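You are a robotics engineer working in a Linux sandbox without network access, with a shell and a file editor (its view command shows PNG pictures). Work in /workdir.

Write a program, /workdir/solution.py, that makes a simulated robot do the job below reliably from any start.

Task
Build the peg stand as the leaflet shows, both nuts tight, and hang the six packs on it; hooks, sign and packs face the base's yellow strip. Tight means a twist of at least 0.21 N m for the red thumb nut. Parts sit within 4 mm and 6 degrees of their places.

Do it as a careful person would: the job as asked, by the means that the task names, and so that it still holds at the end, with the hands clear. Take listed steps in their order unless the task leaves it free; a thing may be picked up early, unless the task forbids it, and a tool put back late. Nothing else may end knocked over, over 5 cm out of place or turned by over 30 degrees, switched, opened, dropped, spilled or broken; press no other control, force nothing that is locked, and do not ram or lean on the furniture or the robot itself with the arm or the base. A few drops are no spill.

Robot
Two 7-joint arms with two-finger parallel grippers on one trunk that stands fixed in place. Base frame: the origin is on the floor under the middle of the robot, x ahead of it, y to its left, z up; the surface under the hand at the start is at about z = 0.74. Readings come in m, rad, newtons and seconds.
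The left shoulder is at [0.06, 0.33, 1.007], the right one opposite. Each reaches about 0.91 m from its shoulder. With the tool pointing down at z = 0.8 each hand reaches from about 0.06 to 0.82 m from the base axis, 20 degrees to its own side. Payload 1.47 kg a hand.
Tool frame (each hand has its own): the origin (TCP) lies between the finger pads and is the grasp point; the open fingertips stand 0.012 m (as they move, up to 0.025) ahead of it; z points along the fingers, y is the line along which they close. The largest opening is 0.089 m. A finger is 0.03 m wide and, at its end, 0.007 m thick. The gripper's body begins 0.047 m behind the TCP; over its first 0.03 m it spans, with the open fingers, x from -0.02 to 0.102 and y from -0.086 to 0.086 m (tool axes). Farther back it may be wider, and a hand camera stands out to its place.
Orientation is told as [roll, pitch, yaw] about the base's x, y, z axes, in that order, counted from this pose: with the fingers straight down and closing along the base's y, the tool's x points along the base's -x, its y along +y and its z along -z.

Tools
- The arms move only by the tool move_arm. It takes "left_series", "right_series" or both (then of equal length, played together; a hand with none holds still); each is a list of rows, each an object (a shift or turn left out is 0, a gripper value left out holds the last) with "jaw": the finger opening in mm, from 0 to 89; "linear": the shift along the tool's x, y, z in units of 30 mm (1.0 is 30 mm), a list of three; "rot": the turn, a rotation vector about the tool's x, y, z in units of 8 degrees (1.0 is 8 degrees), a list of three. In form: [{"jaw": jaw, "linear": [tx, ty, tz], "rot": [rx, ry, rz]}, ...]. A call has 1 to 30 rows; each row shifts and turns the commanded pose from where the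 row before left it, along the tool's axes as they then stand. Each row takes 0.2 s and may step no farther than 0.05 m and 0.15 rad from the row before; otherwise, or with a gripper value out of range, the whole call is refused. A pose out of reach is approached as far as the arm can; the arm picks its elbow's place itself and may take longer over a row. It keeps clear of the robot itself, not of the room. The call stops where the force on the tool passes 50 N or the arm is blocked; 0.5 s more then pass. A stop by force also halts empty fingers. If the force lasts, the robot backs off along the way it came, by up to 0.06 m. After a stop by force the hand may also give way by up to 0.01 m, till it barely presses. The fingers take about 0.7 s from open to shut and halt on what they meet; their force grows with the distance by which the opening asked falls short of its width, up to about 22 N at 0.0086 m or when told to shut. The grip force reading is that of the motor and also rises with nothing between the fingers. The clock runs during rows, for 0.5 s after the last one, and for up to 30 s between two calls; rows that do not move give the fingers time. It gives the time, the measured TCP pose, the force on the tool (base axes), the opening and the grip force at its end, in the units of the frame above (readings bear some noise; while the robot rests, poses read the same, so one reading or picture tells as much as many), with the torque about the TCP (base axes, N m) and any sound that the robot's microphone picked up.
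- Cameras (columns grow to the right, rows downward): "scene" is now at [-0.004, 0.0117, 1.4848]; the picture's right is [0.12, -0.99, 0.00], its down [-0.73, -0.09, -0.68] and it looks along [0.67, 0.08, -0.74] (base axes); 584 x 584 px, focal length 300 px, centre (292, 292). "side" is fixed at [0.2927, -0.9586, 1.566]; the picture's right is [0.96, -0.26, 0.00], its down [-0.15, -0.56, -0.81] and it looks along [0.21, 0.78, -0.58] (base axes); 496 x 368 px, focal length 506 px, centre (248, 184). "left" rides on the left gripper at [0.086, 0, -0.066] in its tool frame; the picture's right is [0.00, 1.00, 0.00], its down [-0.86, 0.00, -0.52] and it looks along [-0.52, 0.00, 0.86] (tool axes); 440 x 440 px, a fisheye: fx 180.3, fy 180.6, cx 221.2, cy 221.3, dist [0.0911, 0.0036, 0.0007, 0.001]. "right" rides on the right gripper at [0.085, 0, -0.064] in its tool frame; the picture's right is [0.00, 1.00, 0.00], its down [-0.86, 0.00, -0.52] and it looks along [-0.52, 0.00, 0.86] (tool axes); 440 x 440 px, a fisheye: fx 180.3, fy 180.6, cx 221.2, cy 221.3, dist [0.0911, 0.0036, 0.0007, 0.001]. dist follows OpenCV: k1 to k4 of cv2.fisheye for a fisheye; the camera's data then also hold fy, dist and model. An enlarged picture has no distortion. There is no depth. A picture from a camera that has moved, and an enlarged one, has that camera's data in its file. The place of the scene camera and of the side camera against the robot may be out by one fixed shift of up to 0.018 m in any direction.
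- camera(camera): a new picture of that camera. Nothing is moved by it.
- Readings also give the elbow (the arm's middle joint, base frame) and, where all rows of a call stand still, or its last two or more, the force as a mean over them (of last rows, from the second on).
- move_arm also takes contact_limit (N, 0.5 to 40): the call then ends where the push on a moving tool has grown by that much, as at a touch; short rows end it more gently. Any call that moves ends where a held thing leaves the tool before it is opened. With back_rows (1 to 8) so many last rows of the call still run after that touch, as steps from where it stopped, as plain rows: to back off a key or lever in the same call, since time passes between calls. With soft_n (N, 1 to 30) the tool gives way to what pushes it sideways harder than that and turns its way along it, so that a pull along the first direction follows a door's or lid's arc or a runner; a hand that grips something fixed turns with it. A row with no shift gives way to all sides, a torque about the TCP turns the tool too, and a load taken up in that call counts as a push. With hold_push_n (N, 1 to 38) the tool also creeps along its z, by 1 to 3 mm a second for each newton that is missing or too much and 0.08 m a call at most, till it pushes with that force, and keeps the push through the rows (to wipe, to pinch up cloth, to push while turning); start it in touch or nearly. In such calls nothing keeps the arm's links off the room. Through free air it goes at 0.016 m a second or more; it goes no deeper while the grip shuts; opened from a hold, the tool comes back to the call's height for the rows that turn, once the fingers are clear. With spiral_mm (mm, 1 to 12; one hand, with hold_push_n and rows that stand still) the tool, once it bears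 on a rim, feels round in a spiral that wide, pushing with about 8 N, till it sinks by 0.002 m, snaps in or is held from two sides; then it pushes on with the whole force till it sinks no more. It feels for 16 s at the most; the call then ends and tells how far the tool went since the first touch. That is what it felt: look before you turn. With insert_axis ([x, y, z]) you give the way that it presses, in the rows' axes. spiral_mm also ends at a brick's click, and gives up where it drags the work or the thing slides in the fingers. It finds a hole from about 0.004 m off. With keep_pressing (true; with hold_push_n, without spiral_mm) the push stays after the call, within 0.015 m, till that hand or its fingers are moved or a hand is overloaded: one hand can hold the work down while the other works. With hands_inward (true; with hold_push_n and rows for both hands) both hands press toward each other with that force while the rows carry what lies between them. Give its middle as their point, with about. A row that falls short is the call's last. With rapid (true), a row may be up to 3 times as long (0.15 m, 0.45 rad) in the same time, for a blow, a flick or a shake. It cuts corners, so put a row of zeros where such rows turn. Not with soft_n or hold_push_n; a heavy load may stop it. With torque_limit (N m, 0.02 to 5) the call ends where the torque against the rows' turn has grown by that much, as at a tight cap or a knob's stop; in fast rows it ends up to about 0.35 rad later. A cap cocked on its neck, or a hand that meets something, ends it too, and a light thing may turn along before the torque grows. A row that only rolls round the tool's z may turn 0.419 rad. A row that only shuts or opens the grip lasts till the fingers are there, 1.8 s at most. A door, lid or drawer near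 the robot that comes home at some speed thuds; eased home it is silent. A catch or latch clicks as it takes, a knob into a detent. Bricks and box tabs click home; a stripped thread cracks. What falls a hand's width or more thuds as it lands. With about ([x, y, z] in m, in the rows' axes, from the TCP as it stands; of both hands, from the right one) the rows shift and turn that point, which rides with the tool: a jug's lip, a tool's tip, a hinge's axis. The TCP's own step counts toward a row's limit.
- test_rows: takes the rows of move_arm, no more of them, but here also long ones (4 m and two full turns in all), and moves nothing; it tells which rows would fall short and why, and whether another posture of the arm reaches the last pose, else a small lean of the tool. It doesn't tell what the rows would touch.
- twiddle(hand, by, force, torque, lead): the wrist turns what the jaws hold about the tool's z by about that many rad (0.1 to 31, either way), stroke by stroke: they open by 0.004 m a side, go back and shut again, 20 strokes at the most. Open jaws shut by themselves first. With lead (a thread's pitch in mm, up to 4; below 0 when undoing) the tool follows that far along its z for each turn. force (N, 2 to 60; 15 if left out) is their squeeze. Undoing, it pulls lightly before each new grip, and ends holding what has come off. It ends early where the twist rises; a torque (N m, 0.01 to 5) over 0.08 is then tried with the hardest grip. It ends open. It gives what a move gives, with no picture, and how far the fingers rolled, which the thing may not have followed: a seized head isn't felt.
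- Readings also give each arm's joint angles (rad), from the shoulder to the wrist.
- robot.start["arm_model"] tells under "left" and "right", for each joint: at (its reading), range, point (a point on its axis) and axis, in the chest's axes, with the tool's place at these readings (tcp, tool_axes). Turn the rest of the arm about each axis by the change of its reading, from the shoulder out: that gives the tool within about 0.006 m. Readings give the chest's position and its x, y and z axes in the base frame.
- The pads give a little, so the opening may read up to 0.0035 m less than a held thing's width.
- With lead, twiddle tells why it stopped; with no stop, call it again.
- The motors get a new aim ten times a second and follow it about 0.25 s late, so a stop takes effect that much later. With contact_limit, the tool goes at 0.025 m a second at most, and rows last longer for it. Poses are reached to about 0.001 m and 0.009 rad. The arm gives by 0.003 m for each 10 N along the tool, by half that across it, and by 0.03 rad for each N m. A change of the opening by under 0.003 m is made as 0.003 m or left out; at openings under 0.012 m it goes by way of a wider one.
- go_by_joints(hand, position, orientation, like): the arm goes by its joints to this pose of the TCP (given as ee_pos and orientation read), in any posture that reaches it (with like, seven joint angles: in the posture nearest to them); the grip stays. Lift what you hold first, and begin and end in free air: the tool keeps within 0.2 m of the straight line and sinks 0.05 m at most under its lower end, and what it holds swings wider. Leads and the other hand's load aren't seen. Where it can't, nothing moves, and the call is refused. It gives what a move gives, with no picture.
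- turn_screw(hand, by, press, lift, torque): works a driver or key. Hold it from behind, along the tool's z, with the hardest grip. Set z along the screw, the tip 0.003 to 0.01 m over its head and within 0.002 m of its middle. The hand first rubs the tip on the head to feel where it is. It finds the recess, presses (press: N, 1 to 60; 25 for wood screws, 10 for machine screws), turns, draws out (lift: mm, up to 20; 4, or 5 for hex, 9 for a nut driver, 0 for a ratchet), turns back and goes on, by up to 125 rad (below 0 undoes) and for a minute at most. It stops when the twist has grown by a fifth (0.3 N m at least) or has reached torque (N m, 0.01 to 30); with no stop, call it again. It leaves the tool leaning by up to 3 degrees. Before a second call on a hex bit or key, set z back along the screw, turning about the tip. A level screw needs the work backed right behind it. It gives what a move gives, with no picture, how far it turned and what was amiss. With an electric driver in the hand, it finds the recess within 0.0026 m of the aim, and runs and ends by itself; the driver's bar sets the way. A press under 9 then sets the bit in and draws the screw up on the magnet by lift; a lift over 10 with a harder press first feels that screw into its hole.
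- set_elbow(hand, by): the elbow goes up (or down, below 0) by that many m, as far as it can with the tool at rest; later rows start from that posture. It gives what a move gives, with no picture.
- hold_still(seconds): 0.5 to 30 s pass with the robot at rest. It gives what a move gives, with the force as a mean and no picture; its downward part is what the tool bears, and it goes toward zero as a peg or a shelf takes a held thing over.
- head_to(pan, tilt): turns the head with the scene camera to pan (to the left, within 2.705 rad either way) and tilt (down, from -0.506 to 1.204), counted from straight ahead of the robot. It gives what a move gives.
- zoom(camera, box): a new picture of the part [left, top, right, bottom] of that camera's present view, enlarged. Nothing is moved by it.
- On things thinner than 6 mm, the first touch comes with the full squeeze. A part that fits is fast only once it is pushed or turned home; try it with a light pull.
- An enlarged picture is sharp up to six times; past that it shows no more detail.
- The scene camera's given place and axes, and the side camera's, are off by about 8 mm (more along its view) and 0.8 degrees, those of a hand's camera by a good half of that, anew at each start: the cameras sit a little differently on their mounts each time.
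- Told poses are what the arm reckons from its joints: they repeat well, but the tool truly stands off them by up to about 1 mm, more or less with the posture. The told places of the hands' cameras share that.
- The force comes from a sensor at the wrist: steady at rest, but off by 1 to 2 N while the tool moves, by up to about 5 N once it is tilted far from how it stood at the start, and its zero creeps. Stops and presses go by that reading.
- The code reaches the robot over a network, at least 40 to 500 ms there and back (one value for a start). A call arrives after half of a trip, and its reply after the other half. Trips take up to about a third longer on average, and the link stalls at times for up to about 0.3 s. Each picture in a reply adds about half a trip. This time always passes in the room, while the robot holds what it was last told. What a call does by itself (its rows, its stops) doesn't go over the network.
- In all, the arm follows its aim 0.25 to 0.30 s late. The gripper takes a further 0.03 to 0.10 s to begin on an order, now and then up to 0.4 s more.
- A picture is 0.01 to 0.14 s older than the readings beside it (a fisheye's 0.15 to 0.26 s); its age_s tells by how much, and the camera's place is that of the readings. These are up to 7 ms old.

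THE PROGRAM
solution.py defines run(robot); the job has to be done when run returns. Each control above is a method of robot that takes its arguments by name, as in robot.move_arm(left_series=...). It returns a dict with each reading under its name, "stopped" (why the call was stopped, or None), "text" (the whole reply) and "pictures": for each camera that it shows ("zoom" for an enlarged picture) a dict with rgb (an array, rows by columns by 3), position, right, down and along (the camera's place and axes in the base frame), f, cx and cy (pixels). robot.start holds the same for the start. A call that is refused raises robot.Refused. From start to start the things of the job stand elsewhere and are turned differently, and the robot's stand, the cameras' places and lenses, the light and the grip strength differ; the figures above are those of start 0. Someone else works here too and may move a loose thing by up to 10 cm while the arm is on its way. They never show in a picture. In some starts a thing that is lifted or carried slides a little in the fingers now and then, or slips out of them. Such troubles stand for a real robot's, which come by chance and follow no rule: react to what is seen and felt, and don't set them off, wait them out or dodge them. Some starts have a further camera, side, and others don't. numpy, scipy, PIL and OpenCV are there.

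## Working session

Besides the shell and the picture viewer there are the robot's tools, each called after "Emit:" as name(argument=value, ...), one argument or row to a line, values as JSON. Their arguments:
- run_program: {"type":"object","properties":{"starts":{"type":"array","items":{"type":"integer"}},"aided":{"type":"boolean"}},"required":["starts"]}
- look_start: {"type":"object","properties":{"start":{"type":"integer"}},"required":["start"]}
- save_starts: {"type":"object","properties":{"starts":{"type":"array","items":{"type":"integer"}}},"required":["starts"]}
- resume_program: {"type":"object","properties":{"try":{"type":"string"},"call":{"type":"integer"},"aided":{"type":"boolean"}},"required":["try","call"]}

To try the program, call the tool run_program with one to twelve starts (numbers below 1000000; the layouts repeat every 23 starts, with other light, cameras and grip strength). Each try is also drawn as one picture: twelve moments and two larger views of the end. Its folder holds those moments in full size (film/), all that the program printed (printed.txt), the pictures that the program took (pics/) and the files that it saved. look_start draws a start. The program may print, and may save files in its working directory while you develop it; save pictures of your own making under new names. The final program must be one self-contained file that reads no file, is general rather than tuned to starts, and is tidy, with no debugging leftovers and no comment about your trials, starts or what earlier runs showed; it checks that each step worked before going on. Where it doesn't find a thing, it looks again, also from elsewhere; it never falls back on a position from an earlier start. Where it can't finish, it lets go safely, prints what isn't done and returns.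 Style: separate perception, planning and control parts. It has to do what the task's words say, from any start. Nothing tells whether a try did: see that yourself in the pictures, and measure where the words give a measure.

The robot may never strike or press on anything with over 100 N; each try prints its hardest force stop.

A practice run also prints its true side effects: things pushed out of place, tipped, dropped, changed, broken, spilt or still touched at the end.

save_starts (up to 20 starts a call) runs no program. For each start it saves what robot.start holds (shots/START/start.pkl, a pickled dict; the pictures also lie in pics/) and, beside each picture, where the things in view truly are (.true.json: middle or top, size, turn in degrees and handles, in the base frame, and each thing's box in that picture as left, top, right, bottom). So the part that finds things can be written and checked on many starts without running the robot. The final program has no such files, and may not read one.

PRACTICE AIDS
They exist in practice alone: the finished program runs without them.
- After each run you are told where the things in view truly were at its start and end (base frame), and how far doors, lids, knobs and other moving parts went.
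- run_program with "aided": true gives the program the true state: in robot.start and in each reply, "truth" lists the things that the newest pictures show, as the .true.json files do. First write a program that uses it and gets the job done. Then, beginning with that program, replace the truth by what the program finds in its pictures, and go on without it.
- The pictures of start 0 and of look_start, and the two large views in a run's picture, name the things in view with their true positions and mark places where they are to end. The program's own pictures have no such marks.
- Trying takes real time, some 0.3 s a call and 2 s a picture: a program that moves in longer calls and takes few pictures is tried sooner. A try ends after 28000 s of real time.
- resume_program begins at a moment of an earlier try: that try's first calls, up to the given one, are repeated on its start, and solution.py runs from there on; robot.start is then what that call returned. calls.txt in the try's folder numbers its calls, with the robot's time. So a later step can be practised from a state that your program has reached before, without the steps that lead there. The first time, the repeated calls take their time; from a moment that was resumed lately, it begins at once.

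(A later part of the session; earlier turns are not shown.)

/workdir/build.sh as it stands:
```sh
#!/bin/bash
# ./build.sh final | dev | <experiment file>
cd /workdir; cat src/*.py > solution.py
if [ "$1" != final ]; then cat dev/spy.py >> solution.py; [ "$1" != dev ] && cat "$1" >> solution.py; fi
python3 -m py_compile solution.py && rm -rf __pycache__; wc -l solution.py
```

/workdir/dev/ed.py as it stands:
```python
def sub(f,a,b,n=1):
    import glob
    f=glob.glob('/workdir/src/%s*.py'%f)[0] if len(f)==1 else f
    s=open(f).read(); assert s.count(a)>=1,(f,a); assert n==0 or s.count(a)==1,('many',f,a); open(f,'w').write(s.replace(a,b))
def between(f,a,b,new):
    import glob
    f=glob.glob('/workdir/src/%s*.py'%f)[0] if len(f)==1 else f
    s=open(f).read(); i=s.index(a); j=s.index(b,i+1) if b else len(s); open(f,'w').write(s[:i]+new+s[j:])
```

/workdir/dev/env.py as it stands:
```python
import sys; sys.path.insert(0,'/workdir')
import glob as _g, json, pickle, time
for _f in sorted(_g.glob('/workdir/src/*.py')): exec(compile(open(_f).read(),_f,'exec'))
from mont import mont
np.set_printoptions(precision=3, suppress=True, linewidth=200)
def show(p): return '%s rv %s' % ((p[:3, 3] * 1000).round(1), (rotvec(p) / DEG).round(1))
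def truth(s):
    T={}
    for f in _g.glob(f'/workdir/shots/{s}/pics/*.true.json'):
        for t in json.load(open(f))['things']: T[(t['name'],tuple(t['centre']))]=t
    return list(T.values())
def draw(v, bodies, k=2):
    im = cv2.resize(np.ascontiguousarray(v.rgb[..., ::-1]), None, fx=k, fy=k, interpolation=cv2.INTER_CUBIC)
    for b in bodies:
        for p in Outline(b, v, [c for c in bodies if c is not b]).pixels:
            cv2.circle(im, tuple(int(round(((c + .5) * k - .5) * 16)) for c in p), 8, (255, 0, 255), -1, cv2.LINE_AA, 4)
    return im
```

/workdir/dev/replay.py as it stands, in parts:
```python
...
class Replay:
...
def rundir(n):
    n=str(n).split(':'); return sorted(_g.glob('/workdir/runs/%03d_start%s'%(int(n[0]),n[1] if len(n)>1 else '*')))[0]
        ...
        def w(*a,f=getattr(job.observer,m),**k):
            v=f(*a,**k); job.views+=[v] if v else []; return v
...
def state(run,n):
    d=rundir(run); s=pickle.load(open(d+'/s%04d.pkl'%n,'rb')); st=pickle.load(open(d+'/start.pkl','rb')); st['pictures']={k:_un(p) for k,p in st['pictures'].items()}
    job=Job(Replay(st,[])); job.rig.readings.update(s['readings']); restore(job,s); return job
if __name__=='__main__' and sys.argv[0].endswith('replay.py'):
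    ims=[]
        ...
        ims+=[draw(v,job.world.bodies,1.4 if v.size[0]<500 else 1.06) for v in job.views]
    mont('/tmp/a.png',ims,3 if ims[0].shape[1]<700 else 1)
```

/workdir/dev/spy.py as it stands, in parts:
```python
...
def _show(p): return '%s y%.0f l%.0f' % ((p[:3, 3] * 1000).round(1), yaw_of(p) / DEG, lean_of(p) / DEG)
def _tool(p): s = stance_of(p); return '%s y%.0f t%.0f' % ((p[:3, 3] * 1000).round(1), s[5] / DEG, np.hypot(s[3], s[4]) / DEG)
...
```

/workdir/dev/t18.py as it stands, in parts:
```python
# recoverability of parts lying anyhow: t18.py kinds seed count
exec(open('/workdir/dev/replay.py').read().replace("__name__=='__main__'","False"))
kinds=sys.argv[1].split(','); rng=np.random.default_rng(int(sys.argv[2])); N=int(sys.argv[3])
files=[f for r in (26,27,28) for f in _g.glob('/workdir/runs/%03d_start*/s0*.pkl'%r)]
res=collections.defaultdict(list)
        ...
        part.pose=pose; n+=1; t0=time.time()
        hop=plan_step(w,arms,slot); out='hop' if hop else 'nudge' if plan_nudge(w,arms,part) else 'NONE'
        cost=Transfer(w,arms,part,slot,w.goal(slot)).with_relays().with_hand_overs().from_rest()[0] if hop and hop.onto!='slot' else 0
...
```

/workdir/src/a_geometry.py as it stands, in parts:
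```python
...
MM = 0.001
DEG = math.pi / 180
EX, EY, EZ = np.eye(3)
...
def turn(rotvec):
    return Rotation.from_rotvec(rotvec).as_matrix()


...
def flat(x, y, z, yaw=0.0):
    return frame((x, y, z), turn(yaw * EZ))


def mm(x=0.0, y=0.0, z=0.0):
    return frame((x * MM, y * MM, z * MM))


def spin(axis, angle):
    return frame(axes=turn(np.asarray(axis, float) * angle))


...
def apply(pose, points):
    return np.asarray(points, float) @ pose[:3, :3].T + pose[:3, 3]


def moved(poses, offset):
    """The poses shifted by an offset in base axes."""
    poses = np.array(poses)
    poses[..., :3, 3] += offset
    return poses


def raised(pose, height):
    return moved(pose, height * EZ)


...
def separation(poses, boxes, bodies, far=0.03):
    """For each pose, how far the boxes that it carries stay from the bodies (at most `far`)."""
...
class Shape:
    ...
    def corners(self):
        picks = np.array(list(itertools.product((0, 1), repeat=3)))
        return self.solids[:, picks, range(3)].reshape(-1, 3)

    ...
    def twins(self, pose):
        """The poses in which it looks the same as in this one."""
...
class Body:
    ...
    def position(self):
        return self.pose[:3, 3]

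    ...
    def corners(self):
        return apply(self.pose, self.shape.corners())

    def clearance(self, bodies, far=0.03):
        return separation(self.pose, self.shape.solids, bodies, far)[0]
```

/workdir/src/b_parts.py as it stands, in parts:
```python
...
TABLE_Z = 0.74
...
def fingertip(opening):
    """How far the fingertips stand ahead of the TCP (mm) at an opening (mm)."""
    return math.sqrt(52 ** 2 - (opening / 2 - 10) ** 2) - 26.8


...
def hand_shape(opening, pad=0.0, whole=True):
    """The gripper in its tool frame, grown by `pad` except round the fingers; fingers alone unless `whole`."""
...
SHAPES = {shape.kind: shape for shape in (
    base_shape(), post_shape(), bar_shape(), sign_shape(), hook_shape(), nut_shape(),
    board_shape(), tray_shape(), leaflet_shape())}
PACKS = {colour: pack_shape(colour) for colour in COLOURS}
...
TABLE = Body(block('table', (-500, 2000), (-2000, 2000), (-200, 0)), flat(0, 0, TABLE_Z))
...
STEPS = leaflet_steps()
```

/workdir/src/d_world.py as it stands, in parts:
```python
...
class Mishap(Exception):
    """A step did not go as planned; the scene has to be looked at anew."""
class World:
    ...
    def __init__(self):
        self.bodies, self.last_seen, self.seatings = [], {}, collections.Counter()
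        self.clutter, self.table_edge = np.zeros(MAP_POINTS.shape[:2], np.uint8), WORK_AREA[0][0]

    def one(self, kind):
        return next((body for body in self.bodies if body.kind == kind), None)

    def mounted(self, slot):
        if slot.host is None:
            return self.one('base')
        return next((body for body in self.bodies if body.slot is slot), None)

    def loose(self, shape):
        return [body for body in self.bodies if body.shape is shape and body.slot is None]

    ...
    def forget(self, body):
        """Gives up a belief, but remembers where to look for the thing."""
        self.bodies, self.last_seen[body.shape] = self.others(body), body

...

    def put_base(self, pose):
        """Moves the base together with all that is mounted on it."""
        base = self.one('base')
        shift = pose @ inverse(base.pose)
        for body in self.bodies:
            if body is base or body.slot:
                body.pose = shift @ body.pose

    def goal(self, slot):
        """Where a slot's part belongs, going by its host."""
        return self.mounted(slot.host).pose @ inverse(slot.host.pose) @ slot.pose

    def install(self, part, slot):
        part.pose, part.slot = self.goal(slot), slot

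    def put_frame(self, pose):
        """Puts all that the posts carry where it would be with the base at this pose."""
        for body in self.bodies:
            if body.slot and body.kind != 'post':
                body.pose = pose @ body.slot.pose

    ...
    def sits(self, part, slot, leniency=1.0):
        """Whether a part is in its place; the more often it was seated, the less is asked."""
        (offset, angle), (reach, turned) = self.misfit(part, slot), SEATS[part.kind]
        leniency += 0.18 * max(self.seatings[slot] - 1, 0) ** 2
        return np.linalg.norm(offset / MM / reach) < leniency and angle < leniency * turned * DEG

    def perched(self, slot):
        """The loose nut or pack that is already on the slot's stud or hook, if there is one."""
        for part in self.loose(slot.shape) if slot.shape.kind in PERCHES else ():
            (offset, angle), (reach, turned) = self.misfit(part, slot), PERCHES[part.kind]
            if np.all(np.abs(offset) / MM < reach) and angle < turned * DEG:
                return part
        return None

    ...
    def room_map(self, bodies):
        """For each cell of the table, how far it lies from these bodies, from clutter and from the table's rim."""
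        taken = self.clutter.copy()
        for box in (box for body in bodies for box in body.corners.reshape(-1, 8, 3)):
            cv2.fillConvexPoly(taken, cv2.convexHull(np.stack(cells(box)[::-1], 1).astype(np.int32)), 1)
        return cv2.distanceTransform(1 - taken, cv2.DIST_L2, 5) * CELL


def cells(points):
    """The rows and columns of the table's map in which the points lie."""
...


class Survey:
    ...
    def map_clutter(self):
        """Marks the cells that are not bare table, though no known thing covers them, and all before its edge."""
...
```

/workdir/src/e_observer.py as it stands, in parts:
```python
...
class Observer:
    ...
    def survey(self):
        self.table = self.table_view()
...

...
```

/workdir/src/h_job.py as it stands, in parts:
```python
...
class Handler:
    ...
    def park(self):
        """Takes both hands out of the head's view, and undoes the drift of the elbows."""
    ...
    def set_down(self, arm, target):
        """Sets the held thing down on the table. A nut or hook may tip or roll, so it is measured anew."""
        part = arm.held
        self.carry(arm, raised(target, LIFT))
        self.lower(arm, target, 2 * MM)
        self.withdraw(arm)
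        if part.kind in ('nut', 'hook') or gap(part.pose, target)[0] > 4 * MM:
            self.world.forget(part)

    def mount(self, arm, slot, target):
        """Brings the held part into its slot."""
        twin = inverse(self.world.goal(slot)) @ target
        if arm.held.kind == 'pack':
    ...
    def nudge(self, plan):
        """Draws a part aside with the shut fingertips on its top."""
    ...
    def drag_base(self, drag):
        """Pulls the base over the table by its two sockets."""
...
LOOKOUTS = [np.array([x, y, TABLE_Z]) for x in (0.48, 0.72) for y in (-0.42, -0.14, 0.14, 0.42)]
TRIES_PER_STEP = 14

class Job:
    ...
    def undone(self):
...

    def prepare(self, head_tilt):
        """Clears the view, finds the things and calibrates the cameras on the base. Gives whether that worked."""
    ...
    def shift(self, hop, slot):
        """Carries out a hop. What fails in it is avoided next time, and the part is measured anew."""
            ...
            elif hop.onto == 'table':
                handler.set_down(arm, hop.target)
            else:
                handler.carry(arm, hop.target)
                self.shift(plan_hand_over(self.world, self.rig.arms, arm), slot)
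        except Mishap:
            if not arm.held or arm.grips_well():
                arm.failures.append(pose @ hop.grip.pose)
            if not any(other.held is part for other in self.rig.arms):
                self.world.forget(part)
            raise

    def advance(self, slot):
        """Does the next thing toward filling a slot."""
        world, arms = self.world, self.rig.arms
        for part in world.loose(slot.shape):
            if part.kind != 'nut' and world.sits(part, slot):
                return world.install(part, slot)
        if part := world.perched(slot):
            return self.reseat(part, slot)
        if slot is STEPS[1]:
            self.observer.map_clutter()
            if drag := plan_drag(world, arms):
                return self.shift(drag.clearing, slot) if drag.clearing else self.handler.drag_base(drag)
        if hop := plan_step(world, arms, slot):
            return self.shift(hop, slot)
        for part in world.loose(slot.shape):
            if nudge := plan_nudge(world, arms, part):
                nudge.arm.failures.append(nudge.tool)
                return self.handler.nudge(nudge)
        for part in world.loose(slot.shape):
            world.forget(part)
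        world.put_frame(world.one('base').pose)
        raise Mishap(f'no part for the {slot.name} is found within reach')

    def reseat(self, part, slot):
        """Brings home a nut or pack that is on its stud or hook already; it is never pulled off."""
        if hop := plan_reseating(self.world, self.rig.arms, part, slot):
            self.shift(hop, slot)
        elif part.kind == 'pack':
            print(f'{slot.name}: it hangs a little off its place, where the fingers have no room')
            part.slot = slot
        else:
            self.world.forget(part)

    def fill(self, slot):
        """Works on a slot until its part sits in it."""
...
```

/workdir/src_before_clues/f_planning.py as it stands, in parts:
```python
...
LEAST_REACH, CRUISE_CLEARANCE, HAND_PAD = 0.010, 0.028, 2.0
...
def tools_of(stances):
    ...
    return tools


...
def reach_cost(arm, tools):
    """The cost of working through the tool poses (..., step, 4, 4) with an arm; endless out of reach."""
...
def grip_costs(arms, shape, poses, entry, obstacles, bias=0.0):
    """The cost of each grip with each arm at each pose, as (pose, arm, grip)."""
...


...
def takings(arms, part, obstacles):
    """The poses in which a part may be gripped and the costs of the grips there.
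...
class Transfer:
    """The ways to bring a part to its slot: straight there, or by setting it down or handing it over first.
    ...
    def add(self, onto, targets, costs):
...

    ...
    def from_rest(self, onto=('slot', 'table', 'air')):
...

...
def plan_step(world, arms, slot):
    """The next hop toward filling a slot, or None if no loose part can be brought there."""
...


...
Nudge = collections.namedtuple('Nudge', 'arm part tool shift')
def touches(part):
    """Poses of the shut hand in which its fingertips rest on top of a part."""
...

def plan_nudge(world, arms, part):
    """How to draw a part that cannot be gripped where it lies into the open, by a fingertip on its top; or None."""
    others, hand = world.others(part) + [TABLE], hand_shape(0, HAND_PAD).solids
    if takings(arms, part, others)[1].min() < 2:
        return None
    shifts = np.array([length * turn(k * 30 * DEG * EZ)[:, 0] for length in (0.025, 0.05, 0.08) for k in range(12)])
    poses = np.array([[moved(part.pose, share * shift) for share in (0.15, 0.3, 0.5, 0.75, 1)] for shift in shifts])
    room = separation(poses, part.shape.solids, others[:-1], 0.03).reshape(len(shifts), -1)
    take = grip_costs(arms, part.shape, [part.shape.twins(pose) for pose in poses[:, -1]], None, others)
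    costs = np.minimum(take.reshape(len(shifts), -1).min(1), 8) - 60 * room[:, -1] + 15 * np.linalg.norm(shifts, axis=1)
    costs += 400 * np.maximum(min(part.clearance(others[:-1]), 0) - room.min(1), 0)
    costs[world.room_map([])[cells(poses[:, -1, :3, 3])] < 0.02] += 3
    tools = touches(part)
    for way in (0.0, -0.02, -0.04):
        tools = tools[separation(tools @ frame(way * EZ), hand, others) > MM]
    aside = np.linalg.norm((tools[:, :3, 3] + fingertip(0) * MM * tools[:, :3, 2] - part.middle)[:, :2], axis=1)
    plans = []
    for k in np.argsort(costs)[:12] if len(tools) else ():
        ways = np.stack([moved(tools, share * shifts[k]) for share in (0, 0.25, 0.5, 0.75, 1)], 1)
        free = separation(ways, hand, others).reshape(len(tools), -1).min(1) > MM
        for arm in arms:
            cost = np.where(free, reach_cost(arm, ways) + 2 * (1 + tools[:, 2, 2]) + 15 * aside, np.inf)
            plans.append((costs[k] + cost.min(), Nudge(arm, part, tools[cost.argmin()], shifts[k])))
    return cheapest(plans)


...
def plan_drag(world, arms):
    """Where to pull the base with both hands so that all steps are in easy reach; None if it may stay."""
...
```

```bash
cd /workdir && rm -rf src_before_clues && cp -r src src_run031 && python3 - <<'E'
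exec(open('dev/ed.py').read())
sub('d',"""        self.bodies, self.last_seen, self.seatings = [], {}, collections.Counter()
""","""        self.bodies, self.last_seen, self.seatings, self.missed_grips = [], {}, collections.Counter(), []
""")
sub('d',"""    def put_base(self, pose):
""","""    def ground(self, part):
        \"\"\"Lifts a part that is believed to stick in the table onto it.\"\"\"
        part.pose = raised(part.pose, max(TABLE_Z - part.corners[:, 2].min(), 0.0))

    def hindered(self):
        \"\"\"A low, loose part that the fingers have missed twice where it lies, or None. Its count then begins anew.\"\"\"
        for part in (part for shape in PARTS for part in self.loose(shape)):
            elsewhere = [point for point in self.missed_grips if np.linalg.norm(point - part.middle) > 0.01]
            if len(self.missed_grips) - len(elsewhere) >= 2 and part.corners[:, 2].max() < TABLE_Z + 0.06:
                self.missed_grips = elsewhere
                return part
        return None

    def put_base(self, pose):
""")
between('f',"def plan_nudge(","    tools = touches(part)",'''def hard_to_grip(world, arms, part):
    return takings(arms, part, world.others(part) + [TABLE])[1].min() > 2


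def plan_nudge(world, arms, part):
    """How to draw a part that cannot be gripped where it lies into the open, by a fingertip on its top; or None."""
    others, hand = world.others(part) + [TABLE], hand_shape(0, HAND_PAD).solids
    shifts = np.array([length * turn(k * 30 * DEG * EZ)[:, 0] for length in (0.025, 0.05, 0.08) for k in range(12)])
    poses = np.array([[moved(part.pose, share * shift) for share in (0.15, 0.3, 0.5, 0.75, 1)] for shift in shifts])
    room = separation(poses, part.shape.solids, others[:-1], 0.03).reshape(len(shifts), -1)
    bare = world.room_map([])[cells(apply(part.pose, part.shape.points) + shifts[:, None])].min(1)
    take = grip_costs(arms, part.shape, [part.shape.twins(pose) for pose in poses[:, -1]], None, others)
    costs = np.minimum(take.reshape(len(shifts), -1).min(1), 8) + 15 * np.linalg.norm(shifts, axis=1)
    costs += 3 * (bare < 0.006) - 60 * np.minimum(room[:, -1], bare)
    costs += 400 * np.maximum(min(part.clearance(others[:-1]), 0) - room.min(1), 0)
''')
sub('h',"""            self.world.forget(part)

    def mount(""","""            self.world.forget(part)
        else:
            part.pose = target

    def mount(""")
sub('h',"""            if not any(other.held is part for other in self.rig.arms):
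                self.world.forget(part)
""","""            if not any(other.held is part for other in self.rig.arms):
                self.world.missed_grips.append(part.middle)
                self.world.forget(part)
""")
between('h',"    def advance(self, slot):","    def reseat(",'''    def nudge(self, part):
        """Draws a part into the open, if a fingertip can reach it. Gives whether it could."""
        if plan := plan_nudge(self.world, self.rig.arms, part):
            plan.arm.failures.append(plan.tool)
            self.handler.nudge(plan)
        return plan is not None

    def advance(self, slot):
        """Does the next thing toward filling a slot."""
        world, arms = self.world, self.rig.arms
        for part in world.loose(slot.shape):
            world.ground(part)
            if part.kind != 'nut' and world.sits(part, slot):
                return world.install(part, slot)
        if part := world.perched(slot):
            return self.reseat(part, slot)
        if (part := world.hindered()) and self.nudge(part):
            return None
        if slot is STEPS[1]:
            self.observer.map_clutter()
            if drag := plan_drag(world, arms):
                return self.shift(drag.clearing, slot) if drag.clearing else self.handler.drag_base(drag)
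        if hop := plan_step(world, arms, slot):
            return self.shift(hop, slot)
        if any(hard_to_grip(world, arms, part) and self.nudge(part) for part in world.loose(slot.shape)):
            return None
        for part in world.loose(slot.shape):
            world.forget(part)
        world.put_frame(world.one('base').pose)
        raise Mishap(f'no part for the {slot.name} is found within reach')

''')
sub('h',"TRIES_PER_STEP = 14","TRIES_PER_STEP = 24")
E
sed -i 's/plan_nudge(w,arms,part) else/hard_to_grip(w,arms,part) and plan_nudge(w,arms,part) else/' dev/t18.py
cat > dev/t26.py <<'E'
exec(open('/workdir/dev/replay.py').read().replace("__name__=='__main__'","False"))
import os
ns=sorted(int(f[-8:-4]) for f in _g.glob(rundir('27:346')+'/s0*.pkl'))
for n in ns:
    job=state('27:346',n); w=job.world
    if w.mounted(STEPS[2]): break
arms=job.rig.arms; part=w.loose(SHAPES['bar'])[0]; print(_show(part.pose))
part.pose=flat(0.669,-0.470,0.74,0); t=time.time()
p=plan_nudge(w,arms,part); print(p.arm.name,_tool(p.tool),p.shift*1000,time.time()-t)
rm=w.room_map([]); print('bare',rm[cells(apply(part.pose,part.shape.points))].min())
im=np.clip(rm*5000,0,255).astype(np.uint8); im=cv2.cvtColor(im,cv2.COLOR_GRAY2BGR)
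for b in w.bodies: im[cells(apply(b.pose,b.shape.points))]=(0,0,255)
cv2.imwrite('/tmp/a.png',cv2.resize(im[::-1,::-1],None,fx=2,fy=2))
E
python3 dev/t26.py; awk 'length>120' src/*.py
```

```text
[ 614.2 -440.   743.3] y180 l0
right [ 669.  -470.   780.2] y45 t0 [ 0. 25.  0.] 7.211015224456787
bare 0.012499999
```

View /tmp/a.png

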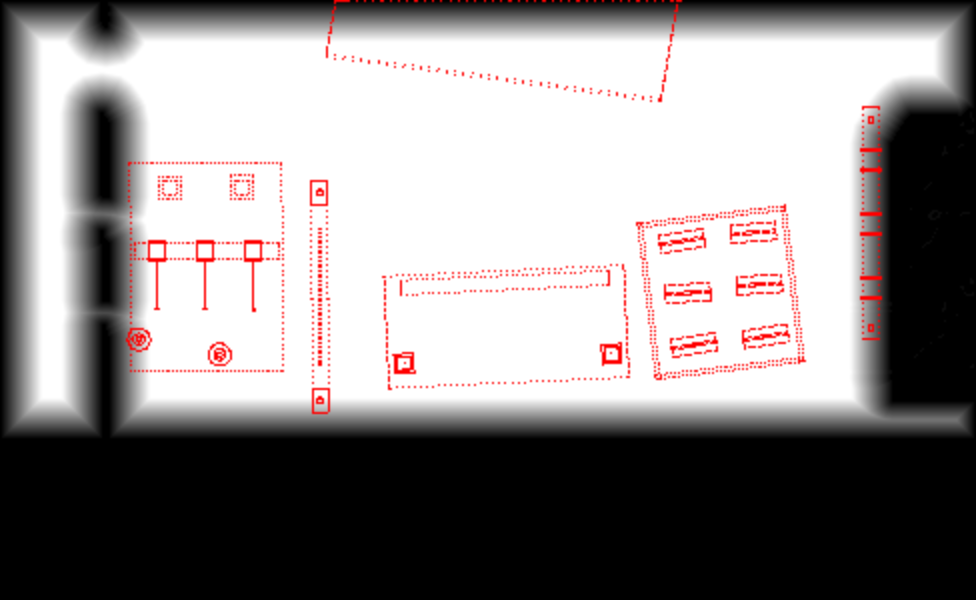

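```bash
cd /workdir && python3 - <<'E'
exec(open('dev/ed.py').read())
sub('f',"""    others, hand = world.others(part) + [TABLE], hand_shape(0, HAND_PAD).solids
    shifts""","""    others, hand, room_map = world.others(part) + [TABLE], hand_shape(0, HAND_PAD).solids, world.room_map([])
    shifts""")
sub('f',"bare = world.room_map([])[cells(","bare = room_map[cells(")
sub('f',"""    plans = []
    for k in np.argsort(costs)[:12]""","""    fingers = np.array([(x, y, 0, 1000) for x in (-15, 15) for y in (-14, 14)]) * MM @ tools.swapaxes(1, 2)
    awkward = 2 * (1 + tools[:, 2, 2]) + 15 * aside + 100 * np.maximum(0.015 - room_map[cells(fingers)].min(1), 0)
    plans = []
    for k in np.argsort(costs)[:12]""")
sub('f',"reach_cost(arm, ways) + 2 * (1 + tools[:, 2, 2]) + 15 * aside, np.inf)","reach_cost(arm, ways) + awkward, np.inf)")
sub('f',"""    fingers = np.array([(x, y, 0, 1000) for x in (-15, 15) for y in (-14, 14)]) * MM @ tools.swapaxes(1, 2)
""","""    fingers = (tools[:, None] @ [mm(x, y) for x in (-15, 15) for y in (-14, 14)])[..., :3, 3]
""")
E
python3 dev/t26.py; awk 'length>120' src/*.py; ./build.sh dev
```

```text
[ 614.2 -440.   743.3] y180 l0
right [ 664.3 -461.1  784.2] y180 t22 [ 0. 25.  0.] 7.071613788604736
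bare 0.012499999
2867 solution.py
```

Emit:
run_program(
  starts=[507,519],
  aided=true,
)

```text
start 507: the program ran to its end; ended at 1487 s after 646 calls; force stops 0; side effects: none; picture: runs/032_start507/film.png
truly, at the start (base frame, m): peg stand base middle [0.679, 0.015, 0.762], turned 106.0 degrees; white post middle [0.714, 0.407, 0.842], turned -90.0 degrees; white post middle [0.714, 0.317, 0.842], turned -90.0 degrees; cross bar middle [0.479, 0.026, 0.748], turned -90.0 degrees; header sign middle [0.538, 0.069, 0.766], turned -90.0 degrees; peg hook middle [0.604, 0.422, 0.775], turned -90.0 degrees; green hand wipes pack middle [0.515, -0.247, 0.798], turned -81.0 degrees; green hand wipes pack middle [0.654, -0.321, 0.798], turned -86.0 degrees; peg hook middle [0.604, 0.362, 0.775], turned -90.0 degrees; pink face wipes pack middle [0.525, -0.336, 0.798], turned -81.0 degrees; pink face wipes pack middle [0.579, -0.239, 0.798], turned -86.0 degrees; peg hook middle [0.604, 0.302, 0.775], turned -90.0 degrees; blue lens wipes pack middle [0.644, -0.232, 0.798], turned -81.0 degrees; blue lens wipes pack middle [0.59, -0.329, 0.798], turned -86.0 degrees; red thumb nut middle [0.505, 0.345, 0.76], turned 96.0 degrees; red thumb nut middle [0.525, 0.446, 0.76], turned -86.0 degrees
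truly, at the end (base frame, m): peg stand base middle [0.509, -0.008, 0.762], turned 101.0 degrees; white post middle [0.495, -0.143, 0.84], turned -80.0 degrees; white post middle [0.445, 0.112, 0.84], turned -80.0 degrees; cross bar middle [0.47, -0.016, 0.903], turned -79.0 degrees; header sign middle [0.47, -0.016, 0.937], turned 101.0 degrees; peg hook middle [0.5, -0.011, 0.904], turned 101.0 degrees; green hand wipes pack middle [0.534, -0.086, 0.854], turned 101.0 degrees; green hand wipes pack middle [0.511, -0.09, 0.855], turned 101.0 degrees; peg hook middle [0.485, 0.068, 0.904], turned 101.0 degrees; pink face wipes pack middle [0.496, -0.012, 0.855], turned 101.0 degrees; pink face wipes pack middle [0.52, -0.007, 0.854], turned 101.0 degrees; peg hook middle [0.514, -0.089, 0.904], turned 101.0 degrees; blue lens wipes pack middle [0.48, 0.067, 0.855], turned 100.0 degrees; blue lens wipes pack middle [0.505, 0.071, 0.854], turned 101.0 degrees; red thumb nut middle [0.495, -0.143, 0.927], turned 34.0 degrees; red thumb nut middle [0.446, 0.112, 0.927], turned 176.0 degrees

start 519: the program ran to its end; ended at 1410 s after 731 calls; force stops 0; side effects: none; picture: runs/032_start519/film.png
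truly, at the start (base frame, m): peg stand base middle [0.691, -0.026, 0.762], turned 86.0 degrees; white post middle [0.783, 0.296, 0.842], turned -89.0 degrees; white post middle [0.784, 0.206, 0.842], turned -89.0 degrees; cross bar middle [0.429, -0.085, 0.748], turned -88.0 degrees; header sign middle [0.562, -0.031, 0.766], turned -95.0 degrees; peg hook middle [0.673, 0.31, 0.775], turned -89.0 degrees; green hand wipes pack middle [0.584, -0.259, 0.798], turned -125.0 degrees; green hand wipes pack middle [0.635, -0.409, 0.798], turned -130.0 degrees; peg hook middle [0.673, 0.25, 0.775], turned -89.0 degrees; pink face wipes pack middle [0.53, -0.332, 0.798], turned -125.0 degrees; pink face wipes pack middle [0.636, -0.298, 0.798], turned -130.0 degrees; peg hook middle [0.674, 0.19, 0.775], turned -89.0 degrees; blue lens wipes pack middle [0.688, -0.337, 0.798], turned -125.0 degrees; blue lens wipes pack middle [0.582, -0.37, 0.798], turned -130.0 degrees; red thumb nut middle [0.659, 0.414, 0.748], turned 14.0 degrees; red thumb nut middle [0.46, 0.232, 0.748], turned -172.0 degrees
truly, at the end (base frame, m): peg stand base middle [0.549, -0.029, 0.762], turned 88.0 degrees; white post middle [0.514, 0.103, 0.84], turned -94.0 degrees; white post middle [0.503, -0.157, 0.84], turned -93.0 degrees; cross bar middle [0.509, -0.026, 0.903], turned -93.0 degrees; header sign middle [0.509, -0.026, 0.937], turned 87.0 degrees; peg hook middle [0.543, 0.052, 0.904], turned 87.0 degrees; green hand wipes pack middle [0.533, -0.107, 0.855], turned 86.0 degrees; green hand wipes pack middle [0.557, -0.108, 0.854], turned 88.0 degrees; peg hook middle [0.54, -0.028, 0.904], turned 87.0 degrees; pink face wipes pack middle [0.563, -0.029, 0.854], turned 87.0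 degrees; pink face wipes pack middle [0.537, -0.028, 0.855], turned 87.0 degrees; peg hook middle [0.536, -0.107, 0.904], turned 87.0 degrees; blue lens wipes pack middle [0.565, 0.051, 0.854], turned 87.0 degrees; blue lens wipes pack middle [0.541, 0.052, 0.855], turned 87.0 degrees; red thumb nut middle [0.515, 0.103, 0.927], turned -61.0 degrees; red thumb nut middle [0.503, -0.157, 0.927], turned -152.0 degrees
```

```bash
cd /workdir; for s in 507 519; do echo "--- $s"; cat runs/032_start$s/printed.txt; grep -E "MISHAP #|BUG|NUDGE|little off|Not done|built|DRAG|HOP.*(table|air)" runs/032_start$s/log.txt | cut -c1-170; done
```

```text
--- 507
 HOP left sign [537.7  69.1 740. ] y-90 l0 -> [570. 220. 740.] y180 l0 table grip [ 0.   0.  40.5] y0 t0 w3 c0.0 cpu 43
 HOP right bar [478.4  26.9 740. ] y89 l0 -> [ 580. -440.  740.] y180 l0 table grip [ 0.   0.  26.8] y0 t0 w25 c0.0 cpu 48
 DRAG [678.4  15.1 740. ] y105 l0 -> [513.4  15.1 740. ] y105 l0
 DRAG [564.4  20.  740. ] y102 l0 -> [504.4 -10.  740. ] y102 l0
The peg stand is built and stocked.
--- 519
 HOP left sign [561.9 -30.2 740. ] y-95 l0 -> [595. 510. 740.] y180 l0 table grip [ 0.   0.  40.5] y0 t0 w3 c0.0 cpu 39
 DRAG [691.  -26.2 740. ] y86 l0 -> [541.  -26.2 740. ] y86 l0
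 DRAG [573.8 -28.2 740. ] y87 l0 -> [543.8 -28.2 740. ] y87 l0
 MISHAP #255 Mishap('the hook slipped')
 HOP left hook [603.7  35.5 759. ] y155 l88 -> [680.6  31.7 750. ] y120 l90 table grip [-19.1   0.    5. ] y0 t90 w26 c1.2 cpu 77
 MISHAP #658 Mishap('no part for the front blue pack is found within reach')
The peg stand is built and stocked.
```

```bash
cd /workdir && grep -n "" runs/032_start519/log.txt | sed -n '/front pink pack/,/Mishap/p' | tail -12 | cut -c1-200; grep -A32 "MISHAP #658" runs/032_start519/log.txt | grep -v "^   #" | cut -c1-220; grep -A14 "DRAG" runs/032_start507/log.txt | grep -E "DRAG|#" | cut -c1-210 | head -16
```

```text
501:   #647 1294s R 1 conta=3 [566.8 -29.9 891. ] y177 t7 F[-1.   1.1 -0.5] w55.6 J[0.5 0.6 0.  1.5 0.1 1.2 0.5]  
502:   #648 1295s R 1 conta=3 [567.8 -29.  891.7] y177 t8 F[-0.4  1.  -0.7] w55.6 J[0.5 0.6 0.  1.5 0.1 1.2 0.5]  
503:   #649 1296s R 3 conta=3 [567.5 -29.2 888. ] y177 t8 F[-0.6  1.  -0.1] w55.6 J[0.5 0.6 0.  1.5 0.1 1.2 0.5]  
504:   #650 1297s R 1 jaw67  [567.5 -29.2 888. ] y177 t8 F[-0.6  0.8 -0.1] w67.2 J[0.5 0.6 0.  1.5 0.1 1.2 0.5]  
505:   #651 1299s R 6  [571.1 -29.9 942.5] y177 t8 F[-0.5  0.8 -0.3] w67.2 J[0.5 0.5 0.  1.4 0.1 1.4 0.5]  
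506: o0651 seen_in 0.2s front pink m0.74 off[ 0.2 -0.5 -0.8]/0 sits  pink e[-0.5  0.1  0.7] a0 t0/0
507:   #655 1304s R 19  [ 467.  -565.1 1068. ] y119 t0 F[-0.7  0.8  0. ] w67.2 J[-0.  -0.  -0.5  1.8 -0.   1.4  0.6]  
508:   #656 1306s R go_by_joints posit=[0.4669319397786862, -0.5649, 1.0669] orien=[0.0, 0.0, 2.0728372974806577] like=[-0.5235987755982987, 0.0, 0.0, 1.8, 0.0, 1.4, 0.5451565805108363] [ 467.  -565.1
509: o0656 survey 0.5s   
510:== front blue pack  #658 1306s cpu 126s
511:front blue pack: no part for the front blue pack is found within reach
512: MISHAP #658 Mishap('no part for the front blue pack is found within reach')
 MISHAP #658 Mishap('no part for the front blue pack is found within reach')
 o0658 survey 0.4s  lack ['blue'] 
 o0660 head_clues 0.2s blue [[743, -364, 743], [761, -373, 741], [687, -337, 744], [642, -655, 741]] lack ['blue'] 
 o0672 study 8.4s blue at [ 743.5 -364.3  744. ]: True  blue e[ 1.5 -1.3 -1.6] a-0 t0/0
== front blue pack  #674 1346s cpu 140s
 HOP right blue [ 689.5 -338.3  742.4] y-125 l0 -> [565.6  50.  800.5] y87 l0 slot grip [ 0.  -3.5 88.1] y90 t0 w55 c0.2 cpu 140
 o0678 inspect 0.1s   blue e[ 1.8  0.8 -1.9] a-0 t0/0
 o0687 align 1.1s slid[ 0.9  0.3 -3.1]/2  blue e[-1.9  0.1  0.5] a-0 t2/0; hook e[ 0.7 -0.1 -0.9] a0 t0/2
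 o0700 seen_in 0.2s front blue m0.66 off[-1.4  0.8  0. ]/0 sits  blue e[-0.1 -1.3  0.1] a-0 t0/2
 DRAG [678.4  15.1 740. ] y105 l0 -> [513.4  15.1 740. ] y105 l0
   #106 260s L 1 jaw42  [ 467.2  564.8 1066.9] y-138 t0 F[ 0.2  0.1 -0.1] w42.2 J[-0.6 -0.   0.1  1.8  0.   1.4  0.2]  
   #108 264s L 15  [605.7 130.2 821.8] y-165 t0 F[0.1 0.1 0. ] w42.2 J[-0.   0.6  0.4  1.7 -0.3  0.9  0.8]  
   #111 267s R 1 jaw42  [ 467.3 -565.7 1067.4] y162 t0 F[ 0.2 -0.1  0. ] w40.8 J[-0.5 -0.   0.   1.8  0.   1.4 -0.2]  
   #113 273s R 20  [ 674.  -121.2  819.5] y-164 t0 F[-0.1  0.  -0.8] w40.8 J[ 0.1  0.8  0.3  1.4 -0.3  1.   0.2]  
   #116 277s L 8 conta=6 [605.5 129.6 785.9] y-165 t0 F[0.2 0.  0.1] w42.2 J[-0.   0.6  0.4  1.7 -0.3  0.8  0.8]  
   #117 279s R 7 conta=6 [ 674.3 -120.6  785.7] y-164 t0 F[0.3 0.  0.1] w40.8 J[ 0.1  0.8  0.3  1.4 -0.3  1.   0.2]  
   #118 281s L 1 jaw0  [605.2 129.6 785.7] y-164 t0 F[ 0.3 -0.3  0.1] w24.5 J[-0.   0.6  0.4  1.7 -0.3  0.8  0.8]  
   #118 281s R 1 jaw0  [ 674.1 -121.   785.5] y-164 t0 F[ 0.4 -0.9  0. ] w24.5 J[ 0.1  0.8  0.3  1.4 -0.3  1.   0.2]  
   #119 287s L 28  [459.6 129.7 785.6] y-164 t0 F[ 0.   0.3 -0.4] w0.0 J[-0.   0.3  0.5  2.3 -0.2  0.6  0.9] row 25: the held thing left the tool 
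   #119 287s R 28  [ 529.8 -121.1  783.3] y-165 t0 F[ 0.3 -0.2  0. ] w24.5 J[ 0.   0.5  0.4  2.1 -0.3  0.7  0.4] row 25 (left hand): the held thing left the tool 
   #120 289s L 1 jaw42  [459.7 129.7 785.5] y-164 t0 F[ 0.1  0.3 -0.5] w42.2 J[-0.   0.3  0.5  2.3 -0.2  0.6  0.9]  
   #120 289s R 1 jaw42  [ 529.8 -121.1  783.3] y-165 t0 F[ 0.2 -0.2 -0.1] w42.5 J[ 0.   0.5  0.4  2.1 -0.3  0.7  0.4]  
 DRAG [564.4  20.  740. ] y102 l0 -> [504.4 -10.  740. ] y102 l0
   #128 308s L 1 jaw42  [ 466.9  563.8 1067.4] y-108 t0 F[ 0.1  0.1 -0.2] w42.2 J[-0.5 -0.   0.   1.8  0.   1.4  0.7]  
   #130 312s L 11  [499.  140.9 819. ] y-168 t1 F[-0.1  0.1 -0.1] w42.2 J[-0.1  0.3  0.5  2.2 -0.2  0.7  0.8]  
```

```bash
cd /workdir && cat > dev/t27.py <<'E'
exec(open('/workdir/dev/replay.py').read().replace("__name__=='__main__'","False"))
ns=sorted(int(f[-8:-4]) for f in _g.glob(rundir('32:519')+'/s0*.pkl'))
for n in ns[::3]+[658]:
    job=state('32:519',n); w=job.world; print(n,[_show(b.pose) for b in w.loose(PACKS['blue'])], _show(w.one('tray').pose))
arms=job.rig.arms; slot=STEPS[-1]; part=w.loose(slot.shape)[0]
print('take',takings(arms,part,w.others(part)+[TABLE])[1].min())
t=Transfer(w,arms,part,slot,w.goal(slot)); print('give',t.costs.min()); print(t.from_rest()[0])
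print([(b.kind,b.shape.colour,_show(b.pose)) for b in w.bodies if b.kind in('pack','hook')])
E
python3 dev/t27.py
```

```text
61 ['[ 687.9 -337.3  744. ] y-123 l0', '[ 581.9 -371.   744. ] y-130 l0'] [ 608.4 -335.4  740. ] y54 l0
126 ['[ 687.9 -337.3  744. ] y-123 l0', '[ 581.9 -371.   744. ] y-130 l0'] [ 603.9 -334.1  740. ] y53 l0
216 ['[ 687.9 -337.3  744. ] y-123 l0', '[ 581.9 -371.   744. ] y-130 l0'] [ 603.9 -334.1  740. ] y53 l0
306 ['[ 687.9 -337.3  744. ] y-123 l0', '[ 581.9 -371.   744. ] y-130 l0'] [ 603.9 -334.1  740. ] y53 l0
399 ['[ 687.9 -337.3  744. ] y-123 l0', '[ 581.9 -371.   744. ] y-130 l0'] [ 603.9 -334.1  740. ] y53 l0
495 ['[ 687.9 -337.3  744. ] y-123 l0', '[ 581.9 -371.   744. ] y-130 l0'] [ 603.9 -334.1  740. ] y53 l0
599 ['[ 687.9 -337.3  744. ] y-123 l0'] [ 603.9 -334.1  740. ] y53 l0
674 ['[ 689.5 -338.3  742.4] y-125 l0'] [ 603.9 -334.1  740. ] y53 l0
658 ['[ 687.9 -337.3  744. ] y-123 l0'] [ 603.9 -334.1  740. ] y53 l0
take 0.0
give inf
inf
[('pack', 'green', '[ 557.5 -109.7  800.5] y87 l0'), ('pack', 'green', '[ 532.9 -108.5  800.5] y87 l0'), ('pack', 'pink', '[562.5 -29.1 801.5] y87 l0'), ('pack', 'pink', '[536.9 -28.6 800.5] y87 l0'), ('pack', 'blue', '[ 687.9 -337.3  744. ] y-123 l0'), ('pack', 'blue', '[541.   51.3 800.5] y87 l0'), ('hook', 'steel', '[510.  -26.5 911.6] y87 l0'), ('hook', 'steel', '[ 505.9 -107.1  911. ] y87 l0'), ('hook', 'steel', '[514.   52.7 911. ] y87 l0')]
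```

```bash
cd /workdir && cat > dev/x_stage.py <<'E'

def experiment(spy, job):
    w, arms, h = job.world, job.rig.arms, job.handler
    assert job.prepare(0.88)
    job.fill(STEPS[1])
    bar = w.loose(SHAPES['bar'])[0]
    if bar.position[1] < -0.35:
        job.fill(STEPS[2])
        tool = tools_of(np.r_[bar.position[:2], 0.756 + fingertip(0) * MM, 0, 0, math.pi])[0]
        print(' STAGE bar'); h.nudge(Nudge(arms[1], bar, tool, np.array([0.669, -0.473, 0]) - bar.position * (1, 1, 0)))
        h.park(); job.observer.survey(); job.fill(STEPS[3])
    else:
        part = w.loose(SHAPES['post'])[0]
        t = Transfer(w, arms, part, STEPS[2], w.goal(STEPS[2]))
        laid = np.array([tw for x, yaw in ((0.72, -70), (0.72, 110), (0.71, 90)) for tw in part.shape.twins(moved(spin(EZ, yaw * DEG) @ part.shape.rests[1], np.r_[x, 0.0, TABLE_Z]))])
        t.add('table', laid, grip_costs(arms, part.shape, laid, None, t.obstacles))
        cost, hop = t.from_rest('table'); print(' STAGE post', cost)
        job.shift(hop, STEPS[2]); h.park(); job.observer.survey()
        job.fill(STEPS[2]); job.fill(STEPS[3])
    print('staged ok', [s.name for s in job.undone()][:1])
E
./build.sh dev/x_stage.py
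```

```text
2887 solution.py
```

Emit:
run_program(
  starts=[507,519],
  aided=true,
)

```text
start 507: the program ran to its end; ended at 548 s after 263 calls; force stops 0; side effects: none; picture: runs/033_start507/film.png
truly, at the start (base frame, m): peg stand base middle [0.679, 0.015, 0.762], turned 106.0 degrees; white post middle [0.714, 0.407, 0.842], turned -90.0 degrees; white post middle [0.714, 0.317, 0.842], turned -90.0 degrees; cross bar middle [0.479, 0.026, 0.748], turned -90.0 degrees; header sign middle [0.538, 0.069, 0.766], turned -90.0 degrees; peg hook middle [0.604, 0.422, 0.775], turned -90.0 degrees; green hand wipes pack middle [0.515, -0.247, 0.798], turned -81.0 degrees; green hand wipes pack middle [0.654, -0.321, 0.798], turned -86.0 degrees; peg hook middle [0.604, 0.362, 0.775], turned -90.0 degrees; pink face wipes pack middle [0.525, -0.336, 0.798], turned -81.0 degrees; pink face wipes pack middle [0.579, -0.239, 0.798], turned -86.0 degrees; peg hook middle [0.604, 0.302, 0.775], turned -90.0 degrees; blue lens wipes pack middle [0.644, -0.232, 0.798], turned -81.0 degrees; blue lens wipes pack middle [0.59, -0.329, 0.798], turned -86.0 degrees; red thumb nut middle [0.505, 0.345, 0.76], turned 96.0 degrees; red thumb nut middle [0.525, 0.446, 0.76], turned -86.0 degrees
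truly, at the end (base frame, m): peg stand base middle [0.517, -0.01, 0.762], turned 101.0 degrees; white post middle [0.453, 0.11, 0.84], turned -79.0 degrees; white post middle [0.503, -0.145, 0.84], turned -79.0 degrees; cross bar middle [0.478, -0.017, 0.903], turned -79.0 degrees; header sign middle [0.565, 0.22, 0.766], turned 180.0 degrees; peg hook middle [0.604, 0.422, 0.775], turned -90.0 degrees; green hand wipes pack middle [0.515, -0.247, 0.798], turned -81.0 degrees; green hand wipes pack middle [0.654, -0.321, 0.798], turned -86.0 degrees; peg hook middle [0.604, 0.362, 0.775], turned -90.0 degrees; pink face wipes pack middle [0.525, -0.336, 0.798], turned -81.0 degrees; pink face wipes pack middle [0.579, -0.239, 0.798], turned -86.0 degrees; peg hook middle [0.604, 0.302, 0.775], turned -90.0 degrees; blue lens wipes pack middle [0.644, -0.232, 0.798], turned -81.0 degrees; blue lens wipes pack middle [0.59, -0.329, 0.798], turned -86.0 degrees; red thumb nut middle [0.505, 0.345, 0.76], turned 96.0 degrees; red thumb nut middle [0.525, 0.446, 0.76], turned -86.0 degrees

start 519: the program ran to its end; ended at 451 s after 270 calls; force stops 0; side effects: none; picture: runs/033_start519/film.png
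truly, at the start (base frame, m): peg stand base middle [0.691, -0.026, 0.762], turned 86.0 degrees; white post middle [0.783, 0.296, 0.842], turned -89.0 degrees; white post middle [0.784, 0.206, 0.842], turned -89.0 degrees; cross bar middle [0.429, -0.085, 0.748], turned -88.0 degrees; header sign middle [0.562, -0.031, 0.766], turned -95.0 degrees; peg hook middle [0.673, 0.31, 0.775], turned -89.0 degrees; green hand wipes pack middle [0.584, -0.259, 0.798], turned -125.0 degrees; green hand wipes pack middle [0.635, -0.409, 0.798], turned -130.0 degrees; peg hook middle [0.673, 0.25, 0.775], turned -89.0 degrees; pink face wipes pack middle [0.53, -0.332, 0.798], turned -125.0 degrees; pink face wipes pack middle [0.636, -0.298, 0.798], turned -130.0 degrees; peg hook middle [0.674, 0.19, 0.775], turned -89.0 degrees; blue lens wipes pack middle [0.688, -0.337, 0.798], turned -125.0 degrees; blue lens wipes pack middle [0.582, -0.37, 0.798], turned -130.0 degrees; red thumb nut middle [0.659, 0.414, 0.748], turned 14.0 degrees; red thumb nut middle [0.46, 0.232, 0.748], turned -172.0 degrees
truly, at the end (base frame, m): peg stand base middle [0.553, -0.029, 0.762], turned 88.0 degrees; white post middle [0.508, -0.157, 0.84], turned -92.0 degrees; white post middle [0.519, 0.103, 0.84], turned 88.0 degrees; cross bar middle [0.513, -0.027, 0.903], turned -92.0 degrees; header sign middle [0.596, 0.505, 0.766], turned -180.0 degrees; peg hook middle [0.673, 0.31, 0.775], turned -89.0 degrees; green hand wipes pack middle [0.584, -0.259, 0.798], turned -125.0 degrees; green hand wipes pack middle [0.635, -0.409, 0.798], turned -130.0 degrees; peg hook middle [0.673, 0.25, 0.775], turned -89.0 degrees; pink face wipes pack middle [0.53, -0.332, 0.798], turned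 -125.0 degrees; pink face wipes pack middle [0.636, -0.298, 0.798], turned -130.0 degrees; peg hook middle [0.674, 0.19, 0.775], turned -89.0 degrees; blue lens wipes pack middle [0.688, -0.337, 0.798], turned -125.0 degrees; blue lens wipes pack middle [0.582, -0.37, 0.798], turned -130.0 degrees; red thumb nut middle [0.659, 0.414, 0.748], turned 14.0 degrees; red thumb nut middle [0.46, 0.232, 0.748], turned -172.0 degrees
```

```bash
cd /workdir && for s in 507 519; do echo "--- $s"; sed -n '/STAGE/,$p' runs/033_start$s/log.txt | grep -E "STAGE|MISHAP #|BUG|NUDGE|HOP|study|inspect|staged|conta=15|TOUCH|^==" | sed 's/J\[[^]]*\]//' | cut -c1-170; done
```

```text
--- 507
 STAGE bar
 NUDGE right bar [ 580. -440.  740.] y180 l0 [ 580.  -440.   780.2] y180 t0 [ 89. -33.   0.]
   #211 448s R 5 conta=4 [ 579.6 -439.6  780.1] y-180 t0 F[0.3 0.1 0.2] w0.0  row 5: TOUCH 
   #212 453s R 19 conta=15 [ 669.  -471.7  779.8] y-180 t0 F[-0.2  0.3  0.1] w0.0   
 o0229 study 7.3s bar at [ 700.6 -583.5  740. ]: True  bar e[-0.4 -0.1  0.9] a-0 t0/0
== cross bar  #232 501s cpu 72s
 HOP right bar [ 586.6 -441.1  740.9] y180 l0 -> [478.5 -17.7 895. ] y101 l0 slot grip [ 0.   0.  26.8] y0 t0 w25 c0.0 cpu 72
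 o0235 inspect 0.2s   bar e[-2.2 -0.6  0.2] a-0 t0/0
   #255 537s R 6 conta=3 [477.6 -14.4 921.9] y101 t0 F[-0.1 -0.3 -0.3] w24.8  row 4: TOUCH 
staged ok ['hook for the green packs']
--- 519
 STAGE post 4.85381709597865
 HOP left post [785.2 206.4 752. ] y-178 l0 -> [751. -85. 748.] y-99 l90 table grip [ 23.    0.  114.4] y0 t58 w16 c1.4 cpu 50
 o0157 inspect 0.1s   post e[0.3 1.7 0.6] a-0 t0/0
   #168 306s L 4 conta=4 [712.   21.9 771.4] y-70 t32 F[ 0.1 -2.2  0.4] w16.0  row 4: TOUCH 
== right post  #174 313s cpu 51s
 HOP left post [751. -85. 748.] y-99 l90 -> [519.6 103.3 750. ] y177 l0 slot grip [ 23.    0.  114.4] y0 t58 w16 c1.4 cpu 51
 o0177 inspect 0.1s   post e[ 1.3 -1.7 -0.6] a-39 t90/90
 MISHAP #188 Mishap('the post slipped')
 o0206 study 7.5s post at [703.7  36.8 740. ]: True  post e[ 0.5  0.5 -0.1] a-1 t90/90
== right post  #208 375s cpu 61s
 HOP left post [682.2 -30.2 748.8] y171 l90 -> [519.6 103.3 750. ] y177 l0 slot grip [ 23.    0.  114.4] y180 t58 w16 c1.4 cpu 62
 o0212 inspect 0.1s   post e[-0.2 -0.1  0.7] a8 t89/90
   #228 405s L 6 conta=4 [496.2 103.9 863.9] y-2 t58 F[-0.4 -3.8 -0.9] w16.0  row 4: TOUCH 
== cross bar  #237 416s cpu 64s
 HOP right bar [428.7 -84.3 740. ] y91 l0 -> [513.5 -27.2 895. ] y88 l0 slot grip [ 0.   0.  26.8] y0 t0 w25 c0.0 cpu 64
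 o0240 inspect 0.2s   bar e[-0.1  0.7 -0.1] a-1 t0/0
   #262 443s R 7 conta=3 [513.  -26.1 922.1] y88 t0 F[-0.3  0.5  0. ] w24.8  row 5: TOUCH 
staged ok ['hook for the green packs']
```

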